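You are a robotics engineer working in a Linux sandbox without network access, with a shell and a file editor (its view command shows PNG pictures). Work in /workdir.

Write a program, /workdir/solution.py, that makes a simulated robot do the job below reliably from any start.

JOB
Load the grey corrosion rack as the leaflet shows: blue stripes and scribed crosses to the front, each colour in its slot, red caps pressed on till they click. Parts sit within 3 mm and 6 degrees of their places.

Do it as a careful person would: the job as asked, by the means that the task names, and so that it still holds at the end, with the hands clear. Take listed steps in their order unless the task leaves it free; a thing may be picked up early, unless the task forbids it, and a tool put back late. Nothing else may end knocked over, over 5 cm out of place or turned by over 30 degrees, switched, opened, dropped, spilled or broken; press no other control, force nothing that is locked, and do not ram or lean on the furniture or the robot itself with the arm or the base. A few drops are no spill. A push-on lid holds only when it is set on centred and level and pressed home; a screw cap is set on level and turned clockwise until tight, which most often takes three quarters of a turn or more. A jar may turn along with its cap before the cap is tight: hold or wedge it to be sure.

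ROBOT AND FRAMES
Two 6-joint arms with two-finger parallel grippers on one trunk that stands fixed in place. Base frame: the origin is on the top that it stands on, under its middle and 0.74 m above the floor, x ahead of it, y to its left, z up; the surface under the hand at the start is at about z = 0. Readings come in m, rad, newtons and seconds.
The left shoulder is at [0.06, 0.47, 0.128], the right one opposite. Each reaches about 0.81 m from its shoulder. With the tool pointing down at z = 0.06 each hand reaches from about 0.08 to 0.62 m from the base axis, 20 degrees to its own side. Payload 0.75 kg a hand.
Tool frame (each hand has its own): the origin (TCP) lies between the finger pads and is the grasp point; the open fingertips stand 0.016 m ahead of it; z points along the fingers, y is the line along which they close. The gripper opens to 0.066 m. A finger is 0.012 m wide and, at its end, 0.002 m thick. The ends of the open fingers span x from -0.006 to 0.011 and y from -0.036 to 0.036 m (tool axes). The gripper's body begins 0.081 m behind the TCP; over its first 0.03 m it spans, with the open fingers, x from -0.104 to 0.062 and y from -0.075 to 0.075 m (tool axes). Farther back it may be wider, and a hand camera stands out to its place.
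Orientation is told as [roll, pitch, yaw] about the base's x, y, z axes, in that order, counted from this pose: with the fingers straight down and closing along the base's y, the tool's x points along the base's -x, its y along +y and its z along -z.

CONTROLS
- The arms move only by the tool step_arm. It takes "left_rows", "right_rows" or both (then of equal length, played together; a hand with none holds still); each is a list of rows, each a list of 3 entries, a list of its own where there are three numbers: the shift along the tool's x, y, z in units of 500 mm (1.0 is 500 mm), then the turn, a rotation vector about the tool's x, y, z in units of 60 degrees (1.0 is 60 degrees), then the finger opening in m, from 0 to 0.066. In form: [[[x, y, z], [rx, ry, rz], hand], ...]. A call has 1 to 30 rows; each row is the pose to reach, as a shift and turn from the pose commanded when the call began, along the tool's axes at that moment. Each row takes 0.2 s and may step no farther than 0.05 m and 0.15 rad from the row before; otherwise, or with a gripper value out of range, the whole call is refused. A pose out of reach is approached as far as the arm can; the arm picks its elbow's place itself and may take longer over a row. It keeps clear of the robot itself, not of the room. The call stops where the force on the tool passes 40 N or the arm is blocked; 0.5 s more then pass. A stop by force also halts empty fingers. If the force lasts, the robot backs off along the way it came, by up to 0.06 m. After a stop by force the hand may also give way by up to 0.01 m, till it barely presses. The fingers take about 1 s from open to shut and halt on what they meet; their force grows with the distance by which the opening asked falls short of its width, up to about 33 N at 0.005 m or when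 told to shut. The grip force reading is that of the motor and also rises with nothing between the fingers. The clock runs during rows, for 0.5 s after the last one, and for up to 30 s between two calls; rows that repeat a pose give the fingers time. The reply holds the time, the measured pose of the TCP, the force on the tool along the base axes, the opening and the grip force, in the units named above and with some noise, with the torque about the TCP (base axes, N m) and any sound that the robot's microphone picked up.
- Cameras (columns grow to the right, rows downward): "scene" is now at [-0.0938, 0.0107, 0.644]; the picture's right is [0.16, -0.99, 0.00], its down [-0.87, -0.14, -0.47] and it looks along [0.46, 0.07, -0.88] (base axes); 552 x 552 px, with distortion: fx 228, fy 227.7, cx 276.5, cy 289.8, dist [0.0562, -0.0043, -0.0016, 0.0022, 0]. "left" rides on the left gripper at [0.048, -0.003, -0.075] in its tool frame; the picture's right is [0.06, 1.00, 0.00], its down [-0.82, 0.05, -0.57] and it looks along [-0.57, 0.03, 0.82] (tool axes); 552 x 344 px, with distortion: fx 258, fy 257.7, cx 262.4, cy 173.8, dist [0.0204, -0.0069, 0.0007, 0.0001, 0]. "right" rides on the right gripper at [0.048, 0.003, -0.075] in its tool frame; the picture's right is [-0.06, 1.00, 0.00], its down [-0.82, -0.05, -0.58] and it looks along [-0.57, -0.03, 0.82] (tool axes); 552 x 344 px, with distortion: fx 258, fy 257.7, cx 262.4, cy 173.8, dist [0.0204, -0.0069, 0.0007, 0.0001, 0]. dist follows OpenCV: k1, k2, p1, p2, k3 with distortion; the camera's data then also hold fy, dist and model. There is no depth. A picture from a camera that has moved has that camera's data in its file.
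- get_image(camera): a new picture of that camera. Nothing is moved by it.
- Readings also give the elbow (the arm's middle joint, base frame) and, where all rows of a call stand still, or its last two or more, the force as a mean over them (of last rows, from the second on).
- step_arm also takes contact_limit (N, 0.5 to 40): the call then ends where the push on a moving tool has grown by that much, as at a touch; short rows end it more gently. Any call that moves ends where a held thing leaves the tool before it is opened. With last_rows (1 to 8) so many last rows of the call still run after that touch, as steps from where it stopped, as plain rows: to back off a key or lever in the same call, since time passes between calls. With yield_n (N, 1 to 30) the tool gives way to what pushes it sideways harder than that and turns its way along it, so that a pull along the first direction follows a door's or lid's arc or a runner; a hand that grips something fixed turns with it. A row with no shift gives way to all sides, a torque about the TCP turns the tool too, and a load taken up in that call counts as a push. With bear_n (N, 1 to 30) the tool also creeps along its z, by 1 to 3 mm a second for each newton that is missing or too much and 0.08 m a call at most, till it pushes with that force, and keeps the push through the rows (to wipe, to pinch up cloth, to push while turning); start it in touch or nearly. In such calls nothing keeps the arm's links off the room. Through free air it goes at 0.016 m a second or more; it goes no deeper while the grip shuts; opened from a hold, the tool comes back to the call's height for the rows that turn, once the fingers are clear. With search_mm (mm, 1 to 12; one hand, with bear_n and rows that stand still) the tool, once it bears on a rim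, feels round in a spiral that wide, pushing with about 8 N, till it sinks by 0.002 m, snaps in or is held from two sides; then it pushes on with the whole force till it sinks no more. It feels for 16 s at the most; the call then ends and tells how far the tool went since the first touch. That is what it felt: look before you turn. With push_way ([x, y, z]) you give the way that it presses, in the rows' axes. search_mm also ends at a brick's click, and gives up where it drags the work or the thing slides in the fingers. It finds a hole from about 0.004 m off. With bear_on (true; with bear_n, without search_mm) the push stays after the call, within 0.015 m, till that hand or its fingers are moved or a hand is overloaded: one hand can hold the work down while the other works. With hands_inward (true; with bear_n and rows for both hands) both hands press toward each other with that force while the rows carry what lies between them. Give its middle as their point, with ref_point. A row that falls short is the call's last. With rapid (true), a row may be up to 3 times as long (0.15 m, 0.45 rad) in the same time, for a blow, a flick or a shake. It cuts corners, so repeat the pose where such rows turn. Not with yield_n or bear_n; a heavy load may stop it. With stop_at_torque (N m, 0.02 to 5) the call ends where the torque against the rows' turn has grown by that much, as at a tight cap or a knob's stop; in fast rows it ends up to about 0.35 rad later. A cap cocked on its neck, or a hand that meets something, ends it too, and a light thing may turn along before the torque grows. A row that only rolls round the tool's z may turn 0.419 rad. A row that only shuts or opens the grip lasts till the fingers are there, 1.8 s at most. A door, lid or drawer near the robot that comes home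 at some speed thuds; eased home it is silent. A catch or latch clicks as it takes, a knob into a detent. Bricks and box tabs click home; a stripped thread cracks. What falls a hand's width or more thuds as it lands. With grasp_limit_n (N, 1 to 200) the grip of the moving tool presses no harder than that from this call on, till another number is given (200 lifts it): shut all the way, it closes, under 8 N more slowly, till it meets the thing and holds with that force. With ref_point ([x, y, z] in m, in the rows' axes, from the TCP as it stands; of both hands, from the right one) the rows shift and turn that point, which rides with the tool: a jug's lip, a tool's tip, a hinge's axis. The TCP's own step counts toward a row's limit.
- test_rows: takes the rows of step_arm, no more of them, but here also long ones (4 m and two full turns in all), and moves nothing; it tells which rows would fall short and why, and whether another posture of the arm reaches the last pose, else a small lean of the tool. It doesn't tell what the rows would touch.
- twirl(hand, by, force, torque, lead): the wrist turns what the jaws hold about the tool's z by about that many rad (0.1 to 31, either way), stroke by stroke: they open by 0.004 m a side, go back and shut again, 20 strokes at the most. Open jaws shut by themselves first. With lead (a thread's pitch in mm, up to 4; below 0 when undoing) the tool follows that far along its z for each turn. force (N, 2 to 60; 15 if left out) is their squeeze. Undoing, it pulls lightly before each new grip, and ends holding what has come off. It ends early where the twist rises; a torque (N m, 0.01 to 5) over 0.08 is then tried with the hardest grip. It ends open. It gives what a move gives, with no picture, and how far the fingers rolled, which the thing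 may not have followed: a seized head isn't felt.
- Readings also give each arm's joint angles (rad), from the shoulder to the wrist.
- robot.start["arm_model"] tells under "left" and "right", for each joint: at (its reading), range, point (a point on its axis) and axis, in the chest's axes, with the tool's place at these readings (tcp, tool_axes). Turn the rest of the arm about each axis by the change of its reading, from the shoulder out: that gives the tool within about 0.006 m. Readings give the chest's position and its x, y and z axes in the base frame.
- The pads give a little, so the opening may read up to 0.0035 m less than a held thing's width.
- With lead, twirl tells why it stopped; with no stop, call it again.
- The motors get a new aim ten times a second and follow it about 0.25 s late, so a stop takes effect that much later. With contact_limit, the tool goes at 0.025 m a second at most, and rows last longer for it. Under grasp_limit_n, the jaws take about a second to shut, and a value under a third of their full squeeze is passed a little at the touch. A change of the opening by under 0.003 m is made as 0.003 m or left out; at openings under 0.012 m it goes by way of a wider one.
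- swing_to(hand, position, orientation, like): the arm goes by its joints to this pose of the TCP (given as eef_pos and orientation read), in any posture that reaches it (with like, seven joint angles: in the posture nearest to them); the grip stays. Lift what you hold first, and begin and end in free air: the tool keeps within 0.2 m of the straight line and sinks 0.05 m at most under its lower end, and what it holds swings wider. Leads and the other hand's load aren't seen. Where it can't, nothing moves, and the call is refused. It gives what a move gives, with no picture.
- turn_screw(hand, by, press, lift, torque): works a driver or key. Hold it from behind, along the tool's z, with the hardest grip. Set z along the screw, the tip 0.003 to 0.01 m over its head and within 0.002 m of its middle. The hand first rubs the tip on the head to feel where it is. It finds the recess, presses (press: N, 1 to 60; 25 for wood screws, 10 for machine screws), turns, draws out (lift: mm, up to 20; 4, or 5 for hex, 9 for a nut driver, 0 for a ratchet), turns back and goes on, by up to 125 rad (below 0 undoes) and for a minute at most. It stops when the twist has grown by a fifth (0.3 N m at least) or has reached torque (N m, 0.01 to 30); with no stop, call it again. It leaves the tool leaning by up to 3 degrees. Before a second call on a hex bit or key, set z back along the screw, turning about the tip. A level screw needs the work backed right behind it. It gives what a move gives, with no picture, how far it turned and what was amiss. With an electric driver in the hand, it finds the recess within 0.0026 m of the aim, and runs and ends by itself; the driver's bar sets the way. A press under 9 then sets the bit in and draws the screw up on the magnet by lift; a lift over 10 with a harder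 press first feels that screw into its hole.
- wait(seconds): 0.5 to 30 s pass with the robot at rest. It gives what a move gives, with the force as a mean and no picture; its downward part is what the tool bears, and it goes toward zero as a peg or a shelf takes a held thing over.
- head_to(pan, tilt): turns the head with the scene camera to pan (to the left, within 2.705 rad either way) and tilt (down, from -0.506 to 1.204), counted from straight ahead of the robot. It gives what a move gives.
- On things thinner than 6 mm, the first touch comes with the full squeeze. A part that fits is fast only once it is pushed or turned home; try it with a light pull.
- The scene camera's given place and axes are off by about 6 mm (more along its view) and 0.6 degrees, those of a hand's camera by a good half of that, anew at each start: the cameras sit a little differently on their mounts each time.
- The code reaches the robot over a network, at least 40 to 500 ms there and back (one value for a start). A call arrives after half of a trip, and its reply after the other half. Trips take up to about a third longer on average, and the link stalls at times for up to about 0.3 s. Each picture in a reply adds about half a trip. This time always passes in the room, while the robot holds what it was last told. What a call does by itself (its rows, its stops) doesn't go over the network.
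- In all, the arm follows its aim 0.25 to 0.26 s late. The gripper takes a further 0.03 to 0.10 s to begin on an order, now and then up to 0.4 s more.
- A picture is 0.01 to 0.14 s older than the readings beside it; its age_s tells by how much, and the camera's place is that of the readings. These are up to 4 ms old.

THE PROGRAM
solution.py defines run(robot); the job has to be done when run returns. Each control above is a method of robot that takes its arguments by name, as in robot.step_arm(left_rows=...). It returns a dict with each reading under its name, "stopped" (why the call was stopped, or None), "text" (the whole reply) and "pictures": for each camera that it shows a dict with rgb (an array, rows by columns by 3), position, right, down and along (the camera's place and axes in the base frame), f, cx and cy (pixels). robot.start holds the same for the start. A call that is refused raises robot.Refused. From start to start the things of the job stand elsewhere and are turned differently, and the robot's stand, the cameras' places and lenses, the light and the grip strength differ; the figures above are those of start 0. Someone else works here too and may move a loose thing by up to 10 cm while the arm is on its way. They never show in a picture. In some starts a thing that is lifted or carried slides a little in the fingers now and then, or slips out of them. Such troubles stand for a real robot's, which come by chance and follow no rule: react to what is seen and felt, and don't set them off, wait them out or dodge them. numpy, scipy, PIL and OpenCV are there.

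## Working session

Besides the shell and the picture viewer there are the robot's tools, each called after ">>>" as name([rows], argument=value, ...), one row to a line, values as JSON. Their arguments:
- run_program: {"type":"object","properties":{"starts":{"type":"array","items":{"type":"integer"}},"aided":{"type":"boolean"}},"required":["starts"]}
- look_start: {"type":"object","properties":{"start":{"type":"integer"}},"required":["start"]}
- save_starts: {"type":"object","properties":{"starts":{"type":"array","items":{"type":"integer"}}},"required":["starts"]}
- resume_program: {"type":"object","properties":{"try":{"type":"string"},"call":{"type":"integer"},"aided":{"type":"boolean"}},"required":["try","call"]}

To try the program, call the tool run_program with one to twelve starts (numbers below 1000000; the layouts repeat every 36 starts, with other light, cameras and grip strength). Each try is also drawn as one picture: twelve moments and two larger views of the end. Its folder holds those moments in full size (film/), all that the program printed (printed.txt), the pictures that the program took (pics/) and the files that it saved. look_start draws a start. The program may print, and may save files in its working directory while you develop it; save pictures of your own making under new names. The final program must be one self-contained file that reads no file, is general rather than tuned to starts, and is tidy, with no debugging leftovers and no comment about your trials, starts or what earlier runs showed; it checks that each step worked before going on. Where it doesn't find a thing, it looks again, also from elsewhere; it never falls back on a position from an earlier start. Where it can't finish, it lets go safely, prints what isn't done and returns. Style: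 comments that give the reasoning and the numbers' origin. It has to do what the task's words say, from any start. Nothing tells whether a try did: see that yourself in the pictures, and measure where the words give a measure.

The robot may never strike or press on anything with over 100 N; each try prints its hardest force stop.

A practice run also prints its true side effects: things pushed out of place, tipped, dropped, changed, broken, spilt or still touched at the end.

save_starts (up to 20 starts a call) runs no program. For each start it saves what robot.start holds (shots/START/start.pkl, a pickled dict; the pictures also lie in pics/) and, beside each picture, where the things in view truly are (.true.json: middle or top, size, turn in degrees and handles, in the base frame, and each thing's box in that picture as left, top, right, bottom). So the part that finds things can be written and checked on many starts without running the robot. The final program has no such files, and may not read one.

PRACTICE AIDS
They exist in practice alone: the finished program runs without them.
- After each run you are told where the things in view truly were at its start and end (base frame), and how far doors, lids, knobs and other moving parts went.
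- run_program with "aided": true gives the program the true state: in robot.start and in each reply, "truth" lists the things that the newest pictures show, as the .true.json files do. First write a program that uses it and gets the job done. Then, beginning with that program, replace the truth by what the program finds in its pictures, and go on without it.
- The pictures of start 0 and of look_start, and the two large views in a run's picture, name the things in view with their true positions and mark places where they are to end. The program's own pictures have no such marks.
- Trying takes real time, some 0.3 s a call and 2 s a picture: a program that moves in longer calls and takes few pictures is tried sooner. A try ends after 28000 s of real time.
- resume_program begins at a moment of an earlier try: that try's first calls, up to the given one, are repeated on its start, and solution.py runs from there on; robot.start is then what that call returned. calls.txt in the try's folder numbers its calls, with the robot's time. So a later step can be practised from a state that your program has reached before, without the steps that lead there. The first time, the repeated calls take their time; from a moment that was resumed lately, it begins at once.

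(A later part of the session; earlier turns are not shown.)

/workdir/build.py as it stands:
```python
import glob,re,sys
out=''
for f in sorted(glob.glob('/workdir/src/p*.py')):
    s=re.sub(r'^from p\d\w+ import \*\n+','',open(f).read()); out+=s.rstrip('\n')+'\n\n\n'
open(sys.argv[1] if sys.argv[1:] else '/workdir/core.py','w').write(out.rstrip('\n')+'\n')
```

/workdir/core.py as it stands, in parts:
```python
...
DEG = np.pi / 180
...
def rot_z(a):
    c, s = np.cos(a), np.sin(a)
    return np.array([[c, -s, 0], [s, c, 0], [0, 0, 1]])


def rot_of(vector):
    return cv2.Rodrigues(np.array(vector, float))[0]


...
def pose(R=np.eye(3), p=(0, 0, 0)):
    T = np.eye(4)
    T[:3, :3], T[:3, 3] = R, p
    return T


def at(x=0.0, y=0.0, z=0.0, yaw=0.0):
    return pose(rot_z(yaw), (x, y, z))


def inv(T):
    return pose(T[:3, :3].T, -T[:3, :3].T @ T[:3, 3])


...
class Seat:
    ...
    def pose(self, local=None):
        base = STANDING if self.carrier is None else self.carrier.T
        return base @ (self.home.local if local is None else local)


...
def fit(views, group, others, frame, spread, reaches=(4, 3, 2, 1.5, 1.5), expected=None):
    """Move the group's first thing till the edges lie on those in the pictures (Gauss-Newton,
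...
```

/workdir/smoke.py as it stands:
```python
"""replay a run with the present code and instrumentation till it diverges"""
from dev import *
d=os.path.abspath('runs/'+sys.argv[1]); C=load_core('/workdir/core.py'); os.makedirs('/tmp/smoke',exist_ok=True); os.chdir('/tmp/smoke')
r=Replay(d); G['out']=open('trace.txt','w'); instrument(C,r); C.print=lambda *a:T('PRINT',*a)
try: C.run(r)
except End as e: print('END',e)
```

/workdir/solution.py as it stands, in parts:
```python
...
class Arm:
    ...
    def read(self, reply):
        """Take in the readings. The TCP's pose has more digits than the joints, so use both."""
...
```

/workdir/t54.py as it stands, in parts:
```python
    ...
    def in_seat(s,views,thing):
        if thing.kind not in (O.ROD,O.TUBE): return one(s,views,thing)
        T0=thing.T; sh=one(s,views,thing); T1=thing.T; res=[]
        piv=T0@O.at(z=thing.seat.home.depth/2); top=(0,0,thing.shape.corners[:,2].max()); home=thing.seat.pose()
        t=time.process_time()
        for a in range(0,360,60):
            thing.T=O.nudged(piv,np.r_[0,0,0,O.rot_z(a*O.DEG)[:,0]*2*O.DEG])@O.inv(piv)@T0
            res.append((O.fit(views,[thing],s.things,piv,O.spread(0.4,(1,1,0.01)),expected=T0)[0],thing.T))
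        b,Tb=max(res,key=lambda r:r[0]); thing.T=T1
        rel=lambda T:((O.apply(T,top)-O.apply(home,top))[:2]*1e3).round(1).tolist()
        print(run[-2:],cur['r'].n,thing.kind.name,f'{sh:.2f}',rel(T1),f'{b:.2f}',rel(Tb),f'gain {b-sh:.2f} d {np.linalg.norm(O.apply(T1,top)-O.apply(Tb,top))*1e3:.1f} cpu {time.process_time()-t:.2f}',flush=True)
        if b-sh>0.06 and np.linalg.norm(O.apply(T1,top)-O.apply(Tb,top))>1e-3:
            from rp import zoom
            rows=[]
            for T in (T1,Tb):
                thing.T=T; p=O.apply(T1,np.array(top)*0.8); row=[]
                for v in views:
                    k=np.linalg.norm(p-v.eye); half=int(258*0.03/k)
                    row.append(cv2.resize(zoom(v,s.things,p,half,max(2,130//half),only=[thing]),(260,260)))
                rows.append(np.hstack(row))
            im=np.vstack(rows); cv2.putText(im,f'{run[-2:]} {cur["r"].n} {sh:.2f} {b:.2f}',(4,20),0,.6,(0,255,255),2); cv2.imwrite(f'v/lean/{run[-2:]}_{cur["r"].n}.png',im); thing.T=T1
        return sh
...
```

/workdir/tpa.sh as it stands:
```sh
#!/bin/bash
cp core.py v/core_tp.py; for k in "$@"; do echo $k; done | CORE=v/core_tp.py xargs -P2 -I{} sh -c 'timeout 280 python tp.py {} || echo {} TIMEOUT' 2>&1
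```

```bash
cd /workdir && python pa.py <<'E'
@@ 8
        before, pivot, results = thing.T, thing.T @ at(z=thing.seat.home.depth / 2), []
...
        share, thing.T = max(results, key=lambda result: result[0])
        return share
====
        before, pivot = thing.T, thing.T @ at(z=thing.seat.home.depth / 2)
        results = [(fit(views, [thing], self.things, pivot, play)[0], thing.T)]
        for way in range(0, 360, 60) if thing.kind.turned else ():
            thing.T = pivot @ pose(rot_of(rot_z(way * DEG)[:, 0] * 2 * DEG)) @ inv(pivot) @ before
            share = fit(views, [thing], self.things, pivot, 2 * play, (2, 1.5, 1.5), before)[0]
            results.append((share - 0.05, thing.T))
E
sed -n '/    def in_seat/,/---- putting/p' core.py; python t52.py 2>&1 | tail -21 | head -7
sed -i 's/O.spread(0.4,(1,1,0.01)),expected=T0)/2*O.spread(0.4,(1,1,0.01)),(2,1.5,1.5),expected=T0)/' t54.py; rm -rf v/lean; mkdir v/lean; (ls runs/04[2347]_*/core_used.py | cut -d/ -f2 | xargs -P2 -n1 timeout 250 python t54.py > v/lean.txt 2>&1) ; awk '/gain/{for(i=1;i<=NF;i++){if($i=="d")d=$(i+1); if($i=="gain")g=$(i+1)}; if(d>0.7&&g>0.045)print}' v/lean.txt | sort -s -k1,1n | cut -c1-68
```

```text
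    def in_seat(self, views, thing):
        """Measure how a seated thing stands, within the play that its seat leaves it. A rod or tube
        may lean by 2 degrees, and a streak of glare on it can pass for its outline. So its fit also
        starts from other leans, which count if they beat the share's own scatter of about 0.05."""
        play = spread(1.0, (0.7, 2, 0.7)) if thing.kind is PANEL else spread(0.4, (1, 1, 0.01))
        before, pivot = thing.T, thing.T @ at(z=thing.seat.home.depth / 2)
        results = [(fit(views, [thing], self.things, pivot, play)[0], thing.T)]
        for way in range(0, 360, 60) if thing.kind.turned else ():
            thing.T = pivot @ pose(rot_of(rot_z(way * DEG)[:, 0] * 2 * DEG)) @ inv(pivot) @ before
            share = fit(views, [thing], self.things, pivot, 2 * play, (2, 1.5, 1.5), before)[0]
            results.append((share - 0.05, thing.T))
        share, thing.T = max(results, key=lambda result: result[0])
        return share

    # ---- putting -----------------------------------------------------------------------------
0 -3 -144.0/0.60 -143.7/0.69 -143.7/0.64 -143.4/0.69 -143.6/0.66 rack y -106.1
0 -2 -143.9/0.65 -143.7/0.71 -143.6/0.66 -143.3/0.68 -143.5/0.68 rack y -106.1
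0 -1 -143.6/0.66 -143.5/0.70 -143.5/0.67 -143.2/0.68 -143.4/0.67 rack y -106.1
0 0 -142.3/0.64 -143.3/0.73 -143.4/0.67 -143.2/0.66 -143.4/0.68 rack y -106.1
0 1 -142.1/0.61 -143.3/0.73 -143.4/0.67 -143.2/0.69 -143.4/0.67 rack y -106.1
0 2 -141.8/0.57 -143.4/0.66 -143.4/0.67 -143.2/0.66 -143.4/0.68 rack y -106.1
0 3 -136.9/0.53 -136.1/0.54 -138.1/0.51 -138.3/0.55 -142.3/0.57 rack y -106.1
56 187 rod 0.50 [0.2, 0.7] 0.62 [-0.1, -1.3] gain 0.12 d 2.1 cpu 0.1
57 153 rod 0.65 [0.7, -0.2] 0.75 [0.9, -0.9] gain 0.10 d 0.8 cpu 0.1
57 347 tube 0.76 [0.6, -0.4] 0.82 [1.0, -0.0] gain 0.07 d 0.9 cpu 0.
58 336 tube 0.70 [1.6, -0.5] 0.76 [2.5, -1.4] gain 0.06 d 1.2 cpu 0.
59 310 tube 0.71 [-0.2, -0.2] 0.90 [-0.2, -2.1] gain 0.19 d 1.9 cpu 
60 320 tube 0.67 [0.1, -0.4] 0.71 [1.9, -1.0] gain 0.05 d 1.9 cpu 0.
61 150 rod 0.72 [0.1, 0.5] 0.81 [-0.1, -0.1] gain 0.09 d 0.8 cpu 0.1
61 809 tube 0.65 [1.1, 0.9] 0.86 [-0.6, -0.2] gain 0.21 d 2.1 cpu 0.
62 144 rod 0.74 [0.5, 0.6] 0.79 [1.2, 1.3] gain 0.05 d 1.1 cpu 0.11
63 285 tube 0.71 [0.5, 0.2] 0.82 [1.3, -0.6] gain 0.11 d 1.4 cpu 0.1
63 310 tube 0.79 [0.1, 0.1] 0.90 [0.8, -1.6] gain 0.11 d 1.8 cpu 0.1
64 147 rod 0.62 [-0.3, 0.1] 0.70 [-0.9, 1.0] gain 0.08 d 1.1 cpu 0.1
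64 185 rod 0.64 [0.4, -0.5] 0.78 [-0.3, -1.8] gain 0.14 d 1.4 cpu 0.
64 204 rod 0.38 [0.8, -1.7] 0.52 [-2.7, -0.5] gain 0.14 d 3.6 cpu 0.
65 185 rod 0.63 [0.3, -0.7] 0.68 [0.1, -1.9] gain 0.06 d 1.3 cpu 0.1
66 319 tube 0.66 [0.2, 0.7] 0.71 [-0.6, -0.5] gain 0.05 d 1.5 cpu 0.
66 348 tube 0.72 [-0.0, -0.2] 0.77 [0.6, -1.5] gain 0.06 d 1.4 cpu 0
66 354 tube 0.57 [-0.0, -0.3] 0.66 [1.3, 0.7] gain 0.09 d 1.8 cpu 0.
66 990 tube 0.32 [1.4, 1.5] 0.38 [3.7, 0.8] gain 0.06 d 2.4 cpu 0.11
66 996 tube 0.23 [1.2, 1.4] 0.31 [1.1, 0.0] gain 0.08 d 1.3 cpu 0.10
67 149 rod 0.42 [-0.1, -0.1] 0.54 [1.8, 0.9] gain 0.12 d 2.2 cpu 0.0
74 348 tube 0.56 [1.1, -0.0] 0.64 [-0.4, 1.9] gain 0.08 d 2.5 cpu 0.
74 374 tube 0.69 [-0.1, -0.1] 0.79 [-0.1, 0.9] gain 0.09 d 1.0 cpu 0
77 190 rod 0.58 [-0.9, -0.2] 0.66 [1.9, -0.9] gain 0.08 d 3.0 cpu 0.
77 205 rod 0.63 [-1.5, -0.2] 0.68 [1.4, -1.0] gain 0.05 d 3.1 cpu 0.
77 242 rod 0.62 [-2.0, -0.1] 0.70 [1.3, -1.0] gain 0.08 d 3.5 cpu 0.
77 269 rod 0.60 [-1.8, 0.1] 0.66 [-0.0, -0.6] gain 0.05 d 1.9 cpu 0.
77 280 rod 0.59 [-1.8, -0.1] 0.64 [0.9, -0.9] gain 0.05 d 2.9 cpu 0.
77 286 rod 0.57 [-1.7, -0.1] 0.64 [0.0, -0.6] gain 0.08 d 1.9 cpu 0.
77 293 rod 0.61 [-2.0, -0.2] 0.66 [1.2, -1.0] gain 0.06 d 3.3 cpu 0.
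77 312 rod 0.58 [-2.5, 1.1] 0.74 [-0.4, 0.5] gain 0.16 d 2.3 cpu 0.1
77 342 rod 0.53 [-2.0, 1.1] 0.66 [0.2, -0.3] gain 0.13 d 2.6 cpu 0.1
77 368 rod 0.64 [-1.4, 0.7] 0.77 [-0.4, -0.5] gain 0.12 d 1.5 cpu 0.
77 485 tube 0.51 [0.3, 0.1] 0.63 [0.6, -1.1] gain 0.12 d 1.5 cpu 0.1
80 187 rod 0.64 [-0.4, -0.2] 0.71 [-0.3, -2.2] gain 0.07 d 1.9 cpu 0
80 194 rod 0.58 [-0.3, -0.3] 0.64 [-0.4, -1.1] gain 0.05 d 0.9 cpu 0
80 346 tube 0.69 [0.0, -0.6] 0.75 [0.6, -1.1] gain 0.06 d 0.8 cpu 0.
83 155 rod 0.64 [0.9, 0.2] 0.70 [1.2, 1.6] gain 0.06 d 1.8 cpu 0.10
83 175 rod 0.65 [0.8, 1.0] 0.77 [0.7, 1.9] gain 0.12 d 1.0 cpu 0.09
```

```bash
cd /workdir && python smoke.py 024_start12 && ./tpa.sh 0 | tail -3 | cut -c1-200 && python build.py /workdir/solution.py && cp solution.py v/final_b.py && md5sum solution.py && awk 'length>120' solution.py | wc -l && python -c "import ast;ast.parse(open('solution.py').read())"
```

```text
END 79 wanted swing_to None
0 rR2 rR1 cR4 cR2 tL2 tR0 fL1 fR1 bL3 bL1 pL3 pL1 pL1 pL3 pL0 pL0 pL1 pL1 cpu 31
35de60d2860cd79a1a93b8d93585071c  solution.py
0
```

>>> run_program(starts=[1020,1021,1022,1023,1024,1025])

```text
start 1020: the program ran to its end; ended at 1131 s after 707 calls; force stops 0; side effects: none; picture: runs/054_start1020/film.png
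truly, at the start (base frame, m): slotted bar middle [0.424, 0.242, 0.011], turned -84.0 degrees; slotted bar middle [0.525, 0.234, 0.011], turned -98.0 degrees; scribed panel middle [0.254, 0.315, 0.051], turned -59.0 degrees; scribed panel middle [0.199, 0.282, 0.051], turned -59.0 degrees; scribed panel middle [0.315, 0.212, 0.051], turned -59.0 degrees; scribed panel middle [0.26, 0.179, 0.051], turned -59.0 degrees; scribed panel middle [0.346, 0.16, 0.051], turned -59.0 degrees; scribed panel middle [0.291, 0.127, 0.051], turned -59.0 degrees; scribed panel middle [0.285, 0.263, 0.051], turned -59.0 degrees; scribed panel middle [0.23, 0.23, 0.051], turned -59.0 degrees; rod sample middle [0.28, -0.44, 0.057], turned -90.0 degrees; measuring tube middle [0.44, -0.367, 0.06], turned -90.0 degrees; fog funnel middle [0.52, -0.549, 0.036], turned 91.0 degrees; rod sample middle [0.28, -0.49, 0.057], turned -90.0 degrees; measuring tube middle [0.44, -0.463, 0.06], turned -90.0 degrees; fog funnel middle [0.403, -0.301, 0.036], turned 179.0 degrees
truly, at the end (base frame, m): slotted bar middle [0.288, -0.104, 0.034], turned -90.0 degrees; slotted bar middle [0.354, -0.105, 0.034], turned -90.0 degrees; scribed panel middle [0.297, -0.014, 0.064], turned -90.0 degrees; scribed panel middle [0.363, -0.195, 0.064], turned -90.0 degrees; scribed panel middle [0.297, -0.135, 0.064], turned -90.0 degrees; scribed panel middle [0.297, -0.195, 0.064], turned -90.0 degrees; scribed panel middle [0.364, -0.015, 0.064], turned -90.0 degrees; scribed panel middle [0.364, -0.075, 0.064], turned -90.0 degrees; scribed panel middle [0.364, -0.135, 0.064], turned -90.0 degrees; scribed panel middle [0.297, -0.075, 0.064], turned -90.0 degrees; rod sample middle [0.43, -0.07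, 0.07], turned -60.0 degrees; measuring tube middle [0.431, -0.217, 0.073], turned -74.0 degrees; fog funnel middle [0.429, 0.007, 0.121], turned 151.0 degrees; rod sample middle [0.43, -0.14, 0.07], turned -46.0 degrees; measuring tube middle [0.43, 0.007, 0.073], turned -45.0 degrees; fog funnel middle [0.431, -0.217, 0.121], turned 179.0 degrees
Trying again, as the fingers met something on their way to the bar.
The rack is loaded.

start 1021: the program ran to its end; ended at 1277 s after 827 calls; force stops 0; side effects: none; picture: runs/054_start1021/film.png
truly, at the start (base frame, m): slotted bar middle [0.335, 0.218, 0.011], turned -79.0 degrees; slotted bar middle [0.553, 0.259, 0.011], turned 94.0 degrees; scribed panel middle [0.249, 0.323, 0.051], turned -95.0 degrees; scribed panel middle [0.185, 0.329, 0.051], turned -95.0 degrees; scribed panel middle [0.238, 0.204, 0.051], turned -95.0 degrees; scribed panel middle [0.175, 0.209, 0.051], turned -95.0 degrees; scribed panel middle [0.233, 0.144, 0.051], turned -95.0 degrees; scribed panel middle [0.169, 0.15, 0.051], turned -95.0 degrees; scribed panel middle [0.244, 0.264, 0.051], turned -95.0 degrees; scribed panel middle [0.18, 0.269, 0.051], turned -95.0 degrees; rod sample middle [0.235, -0.42, 0.057], turned -92.0 degrees; measuring tube middle [0.398, -0.354, 0.06], turned -92.0 degrees; fog funnel middle [0.618, -0.4, 0.036], turned 89.0 degrees; rod sample middle [0.233, -0.47, 0.057], turned -92.0 degrees; measuring tube middle [0.394, -0.45, 0.06], turned -92.0 degrees; fog funnel middle [0.52, -0.519, 0.036], turned -46.0 degrees
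truly, at the end (base frame, m): slotted bar middle [0.354, -0.104, 0.034], turned -90.0 degrees; slotted bar middle [0.288, -0.105, 0.034], turned -90.0 degrees; scribed panel middle [0.363, -0.135, 0.064], turned -90.0 degrees; scribed panel middle [0.363, -0.194, 0.064], turned -90.0 degrees; scribed panel middle [0.297, -0.135, 0.064], turned -90.0 degrees; scribed panel middle [0.297, -0.195, 0.064], turned -90.0 degrees; scribed panel middle [0.364, -0.014, 0.064], turned -90.0 degrees; scribed panel middle [0.363, -0.074, 0.064], turned -90.0 degrees; scribed panel middle [0.297, -0.015, 0.064], turned -90.0 degrees; scribed panel middle [0.297, -0.075, 0.064], turned -90.0 degrees; rod sample middle [0.43, -0.07, 0.07], turned -88.0 degrees; measuring tube middle [0.43, -0.216, 0.073], turned -73.0 degrees; fog funnel middle [0.43, -0.216, 0.12], turned -133.0 degrees; rod sample middle [0.43, -0.14, 0.07], turned -44.0 degrees; measuring tube middle [0.43, 0.007, 0.073], turned -30.0 degrees; fog funnel middle [0.43, 0.007, 0.121], turned 12.0 degrees
Trying again, as the yellow panel does not go into its seat.
Trying again, as the yellow panel lies otherwise than it seemed.
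The rack is loaded.

start 1022: the program ran to its end; ended at 1197 s after 702 calls; force stops 0; side effects: none; picture: runs/054_start1022/film.png
truly, at the start (base frame, m): slotted bar middle [0.175, 0.04, 0.011], turned 82.0 degrees; slotted bar middle [0.556, 0.273, 0.011], turned -164.0 degrees; scribed panel middle [0.327, 0.362, 0.051], turned -84.0 degrees; scribed panel middle [0.263, 0.355, 0.051], turned -84.0 degrees; scribed panel middle [0.339, 0.243, 0.051], turned -84.0 degrees; scribed panel middle [0.275, 0.236, 0.051], turned -84.0 degrees; scribed panel middle [0.345, 0.183, 0.051], turned -84.0 degrees; scribed panel middle [0.282, 0.176, 0.051], turned -84.0 degrees; scribed panel middle [0.333, 0.302, 0.051], turned -84.0 degrees; scribed panel middle [0.269, 0.296, 0.051], turned -84.0 degrees; rod sample middle [0.259, -0.378, 0.057], turned -89.0 degrees; measuring tube middle [0.418, -0.303, 0.06], turned -89.0 degrees; fog funnel middle [0.196, -0.177, 0.036], turned -26.0 degrees; rod sample middle [0.26, -0.428, 0.057], turned -89.0 degrees; measuring tube middle [0.42, -0.399, 0.06], turned -89.0 degrees; fog funnel middle [0.433, -0.543, 0.036], turned 58.0 degrees
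truly, at the end (base frame, m): slotted bar middle [0.354, -0.055, 0.034], turned -90.0 degrees; slotted bar middle [0.288, -0.055, 0.034], turned -90.0 degrees; scribed panel middle [0.298, 0.035, 0.064], turned -90.0 degrees; scribed panel middle [0.363, -0.146, 0.064], turned -90.0 degrees; scribed panel middle [0.298, -0.085, 0.064], turned -90.0 degrees; scribed panel middle [0.298, -0.145, 0.064], turned -90.0 degrees; scribed panel middle [0.363, 0.034, 0.064], turned -90.0 degrees; scribed panel middle [0.363, -0.026, 0.064], turned -90.0 degrees; scribed panel middle [0.363, -0.085, 0.064], turned -90.0 degrees; scribed panel middle [0.298, -0.025, 0.064], turned -90.0 degrees; rod sample middle [0.43, -0.09, 0.07], turned -76.0 degrees; measuring tube middle [0.43, -0.167, 0.073], turned -74.0 degrees; fog funnel middle [0.43, 0.057, 0.121], turned 4.0 degrees; rod sample middle [0.43, -0.02, 0.07], turned -90.0 degrees; measuring tube middle [0.43, 0.057, 0.073], turned -45.0 degrees; fog funnel middle [0.43, -0.167, 0.121], turned 116.0 degrees
Trying again, as the left arm was stopped: stopped in row 7 (left hand): the held thing left the tool; the commanded pose is now the measured one.
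The rack is loaded.

start 1023: the program ran to its end; ended at 1089 s after 663 calls; force stops 0; side effects: none; picture: runs/054_start1023/film.png
truly, at the start (base frame, m): slotted bar middle [0.373, 0.397, 0.011], turned -88.0 degrees; slotted bar middle [0.436, 0.373, 0.011], turned -91.0 degrees; scribed panel middle [0.27, 0.465, 0.051], turned -80.0 degrees; scribed panel middle [0.207, 0.454, 0.051], turned -80.0 degrees; scribed panel middle [0.292, 0.347, 0.051], turned -80.0 degrees; scribed panel middle [0.229, 0.336, 0.051], turned -80.0 degrees; scribed panel middle [0.302, 0.288, 0.051], turned -80.0 degrees; scribed panel middle [0.24, 0.277, 0.051], turned -80.0 degrees; scribed panel middle [0.281, 0.406, 0.051], turned -80.0 degrees; scribed panel middle [0.218, 0.395, 0.051], turned -80.0 degrees; rod sample middle [0.254, -0.284, 0.057], turned -84.0 degrees; measuring tube middle [0.405, -0.195, 0.06], turned -84.0 degrees; fog funnel middle [0.296, -0.4, 0.036], turned -64.0 degrees; rod sample middle [0.259, -0.334, 0.057], turned -84.0 degrees; measuring tube middle [0.415, -0.29, 0.06], turned -84.0 degrees; fog funnel middle [0.14, -0.251, 0.036], turned 9.0 degrees
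truly, at the end (base frame, m): slotted bar middle [0.238, 0.045, 0.034], turned -90.0 degrees; slotted bar middle [0.304, 0.045, 0.034], turned -90.0 degrees; scribed panel middle [0.247, 0.135, 0.064], turned -90.0 degrees; scribed panel middle [0.247, 0.074, 0.064], turned -90.0 degrees; scribed panel middle [0.314, 0.134, 0.064], turned -90.0 degrees; scribed panel middle [0.247, -0.046, 0.064], turned -90.0 degrees; scribed panel middle [0.247, 0.015, 0.064], turned -90.0 degrees; scribed panel middle [0.313, 0.074, 0.064], turned -90.0 degrees; scribed panel middle [0.313, 0.014, 0.064], turned -90.0 degrees; scribed panel middle [0.313, -0.046, 0.064], turned -90.0 degrees; rod sample middle [0.38, 0.01, 0.07], turned -62.0 degrees; measuring tube middle [0.38, 0.157, 0.073], turned 17.0 degrees; fog funnel middle [0.38, 0.157, 0.121], turned 115.0 degrees; rod sample middle [0.38, 0.08, 0.07], turned -90.0 degrees; measuring tube middle [0.38, -0.067, 0.073], turned -62.0 degrees; fog funnel middle [0.38, -0.067, 0.12], turned -4.0 degrees
Trying again, as the left arm was stopped: stopped in row 6 (left hand): the held thing left the tool; the commanded pose is now the measured one.
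The rack is loaded.

start 1024: the program ran to its end; ended at 1228 s after 765 calls; force stops 0; side effects: none; picture: runs/054_start1024/film.png
truly, at the start (base frame, m): slotted bar middle [0.393, 0.401, 0.011], turned 89.0 degrees; slotted bar middle [0.505, 0.372, 0.011], turned -98.0 degrees; scribed panel middle [0.312, 0.42, 0.051], turned -100.0 degrees; scribed panel middle [0.249, 0.43, 0.051], turned -100.0 degrees; scribed panel middle [0.292, 0.301, 0.051], turned -100.0 degrees; scribed panel middle [0.229, 0.312, 0.051], turned -100.0 degrees; scribed panel middle [0.282, 0.242, 0.051], turned -100.0 degrees; scribed panel middle [0.219, 0.253, 0.051], turned -100.0 degrees; scribed panel middle [0.302, 0.361, 0.051], turned -100.0 degrees; scribed panel middle [0.239, 0.371, 0.051], turned -100.0 degrees; rod sample middle [0.278, -0.368, 0.057], turned -92.0 degrees; measuring tube middle [0.441, -0.302, 0.06], turned -92.0 degrees; fog funnel middle [0.369, -0.425, 0.046], turned 64.0 degrees; rod sample middle [0.276, -0.418, 0.057], turned -92.0 degrees; measuring tube middle [0.437, -0.398, 0.06], turned -92.0 degrees; fog funnel middle [0.138, -0.046, 0.036], turned -2.0 degrees
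truly, at the end (base frame, m): slotted bar middle [0.288, -0.005, 0.034], turned -90.0 degrees; slotted bar middle [0.354, -0.005, 0.034], turned -90.0 degrees; scribed panel middle [0.298, 0.084, 0.064], turned -90.0 degrees; scribed panel middle [0.297, 0.025, 0.064], turned -90.0 degrees; scribed panel middle [0.297, -0.035, 0.064], turned -90.0 degrees; scribed panel middle [0.297, -0.096, 0.064], turned -90.0 degrees; scribed panel middle [0.364, 0.084, 0.064], turned -90.0 degrees; scribed panel middle [0.364, 0.024, 0.064], turned -90.0 degrees; scribed panel middle [0.364, -0.036, 0.064], turned -90.0 degrees; scribed panel middle [0.364, -0.096, 0.064], turned -90.0 degrees; rod sample middle [0.43, 0.03, 0.07], turned 1.0 degrees; measuring tube middle [0.43, 0.107, 0.073], turned 1.0 degrees; fog funnel middle [0.43, -0.117, 0.121], turned 109.0 degrees; rod sample middle [0.43, -0.04, 0.07], turned -60.0 degrees; measuring tube middle [0.43, -0.117, 0.073], turned -60.0 degrees; fog funnel middle [0.43, 0.107, 0.121], turned 9.0 degrees
Trying again, as the yellow panel lies otherwise than it seemed.
Trying again, as the yellow panel lies otherwise than it seemed.
Trying again, as the red panel lies otherwise than it seemed.
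Trying again, as the red panel lies otherwise than it seemed.
The rack is loaded.

start 1025: the program ran to its end; ended at 1261 s after 751 calls; force stops 0; side effects: none; picture: runs/054_start1025/film.png
truly, at the start (base frame, m): slotted bar middle [0.397, 0.246, 0.011], turned -92.0 degrees; slotted bar middle [0.495, 0.221, 0.011], turned -80.0 degrees; scribed panel middle [0.302, 0.302, 0.051], turned -111.0 degrees; scribed panel middle [0.242, 0.324, 0.051], turned -111.0 degrees; scribed panel middle [0.26, 0.189, 0.051], turned -111.0 degrees; scribed panel middle [0.2, 0.212, 0.051], turned -111.0 degrees; scribed panel middle [0.238, 0.133, 0.051], turned -111.0 degrees; scribed panel middle [0.179, 0.156, 0.051], turned -111.0 degrees; scribed panel middle [0.281, 0.246, 0.051], turned -111.0 degrees; scribed panel middle [0.221, 0.268, 0.051], turned -111.0 degrees; rod sample middle [0.28, -0.44, 0.057], turned -90.0 degrees; measuring tube middle [0.44, -0.367, 0.06], turned -90.0 degrees; fog funnel middle [0.547, -0.318, 0.036], turned 55.0 degrees; rod sample middle [0.28, -0.49, 0.057], turned -90.0 degrees; measuring tube middle [0.44, -0.463, 0.06], turned -90.0 degrees; fog funnel middle [0.235, -0.604, 0.036], turned 90.0 degrees
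truly, at the end (base frame, m): slotted bar middle [0.288, -0.105, 0.034], turned -90.0 degrees; slotted bar middle [0.354, -0.105, 0.034], turned -90.0 degrees; scribed panel middle [0.363, -0.135, 0.064], turned -90.0 degrees; scribed panel middle [0.363, -0.195, 0.064], turned -90.0 degrees; scribed panel middle [0.297, -0.135, 0.064], turned -90.0 degrees; scribed panel middle [0.297, -0.195, 0.064], turned -90.0 degrees; scribed panel middle [0.363, -0.015, 0.064], turned -90.0 degrees; scribed panel middle [0.363, -0.075, 0.064], turned -90.0 degrees; scribed panel middle [0.297, -0.014, 0.064], turned -90.0 degrees; scribed panel middle [0.297, -0.075, 0.064], turned -90.0 degrees; rod sample middle [0.43, -0.14, 0.07], turned -45.0 degrees; measuring tube middle [0.43, 0.007, 0.073], turned -60.0 degrees; fog funnel middle [0.43, 0.007, 0.12], turned 87.0 degrees; rod sample middle [0.43, -0.07, 0.07], turned -28.0 degrees; measuring tube middle [0.43, -0.217, 0.073], turned -59.0 degrees; fog funnel middle [0.43, -0.217, 0.121], turned 165.0 degrees
The rack is loaded.
```

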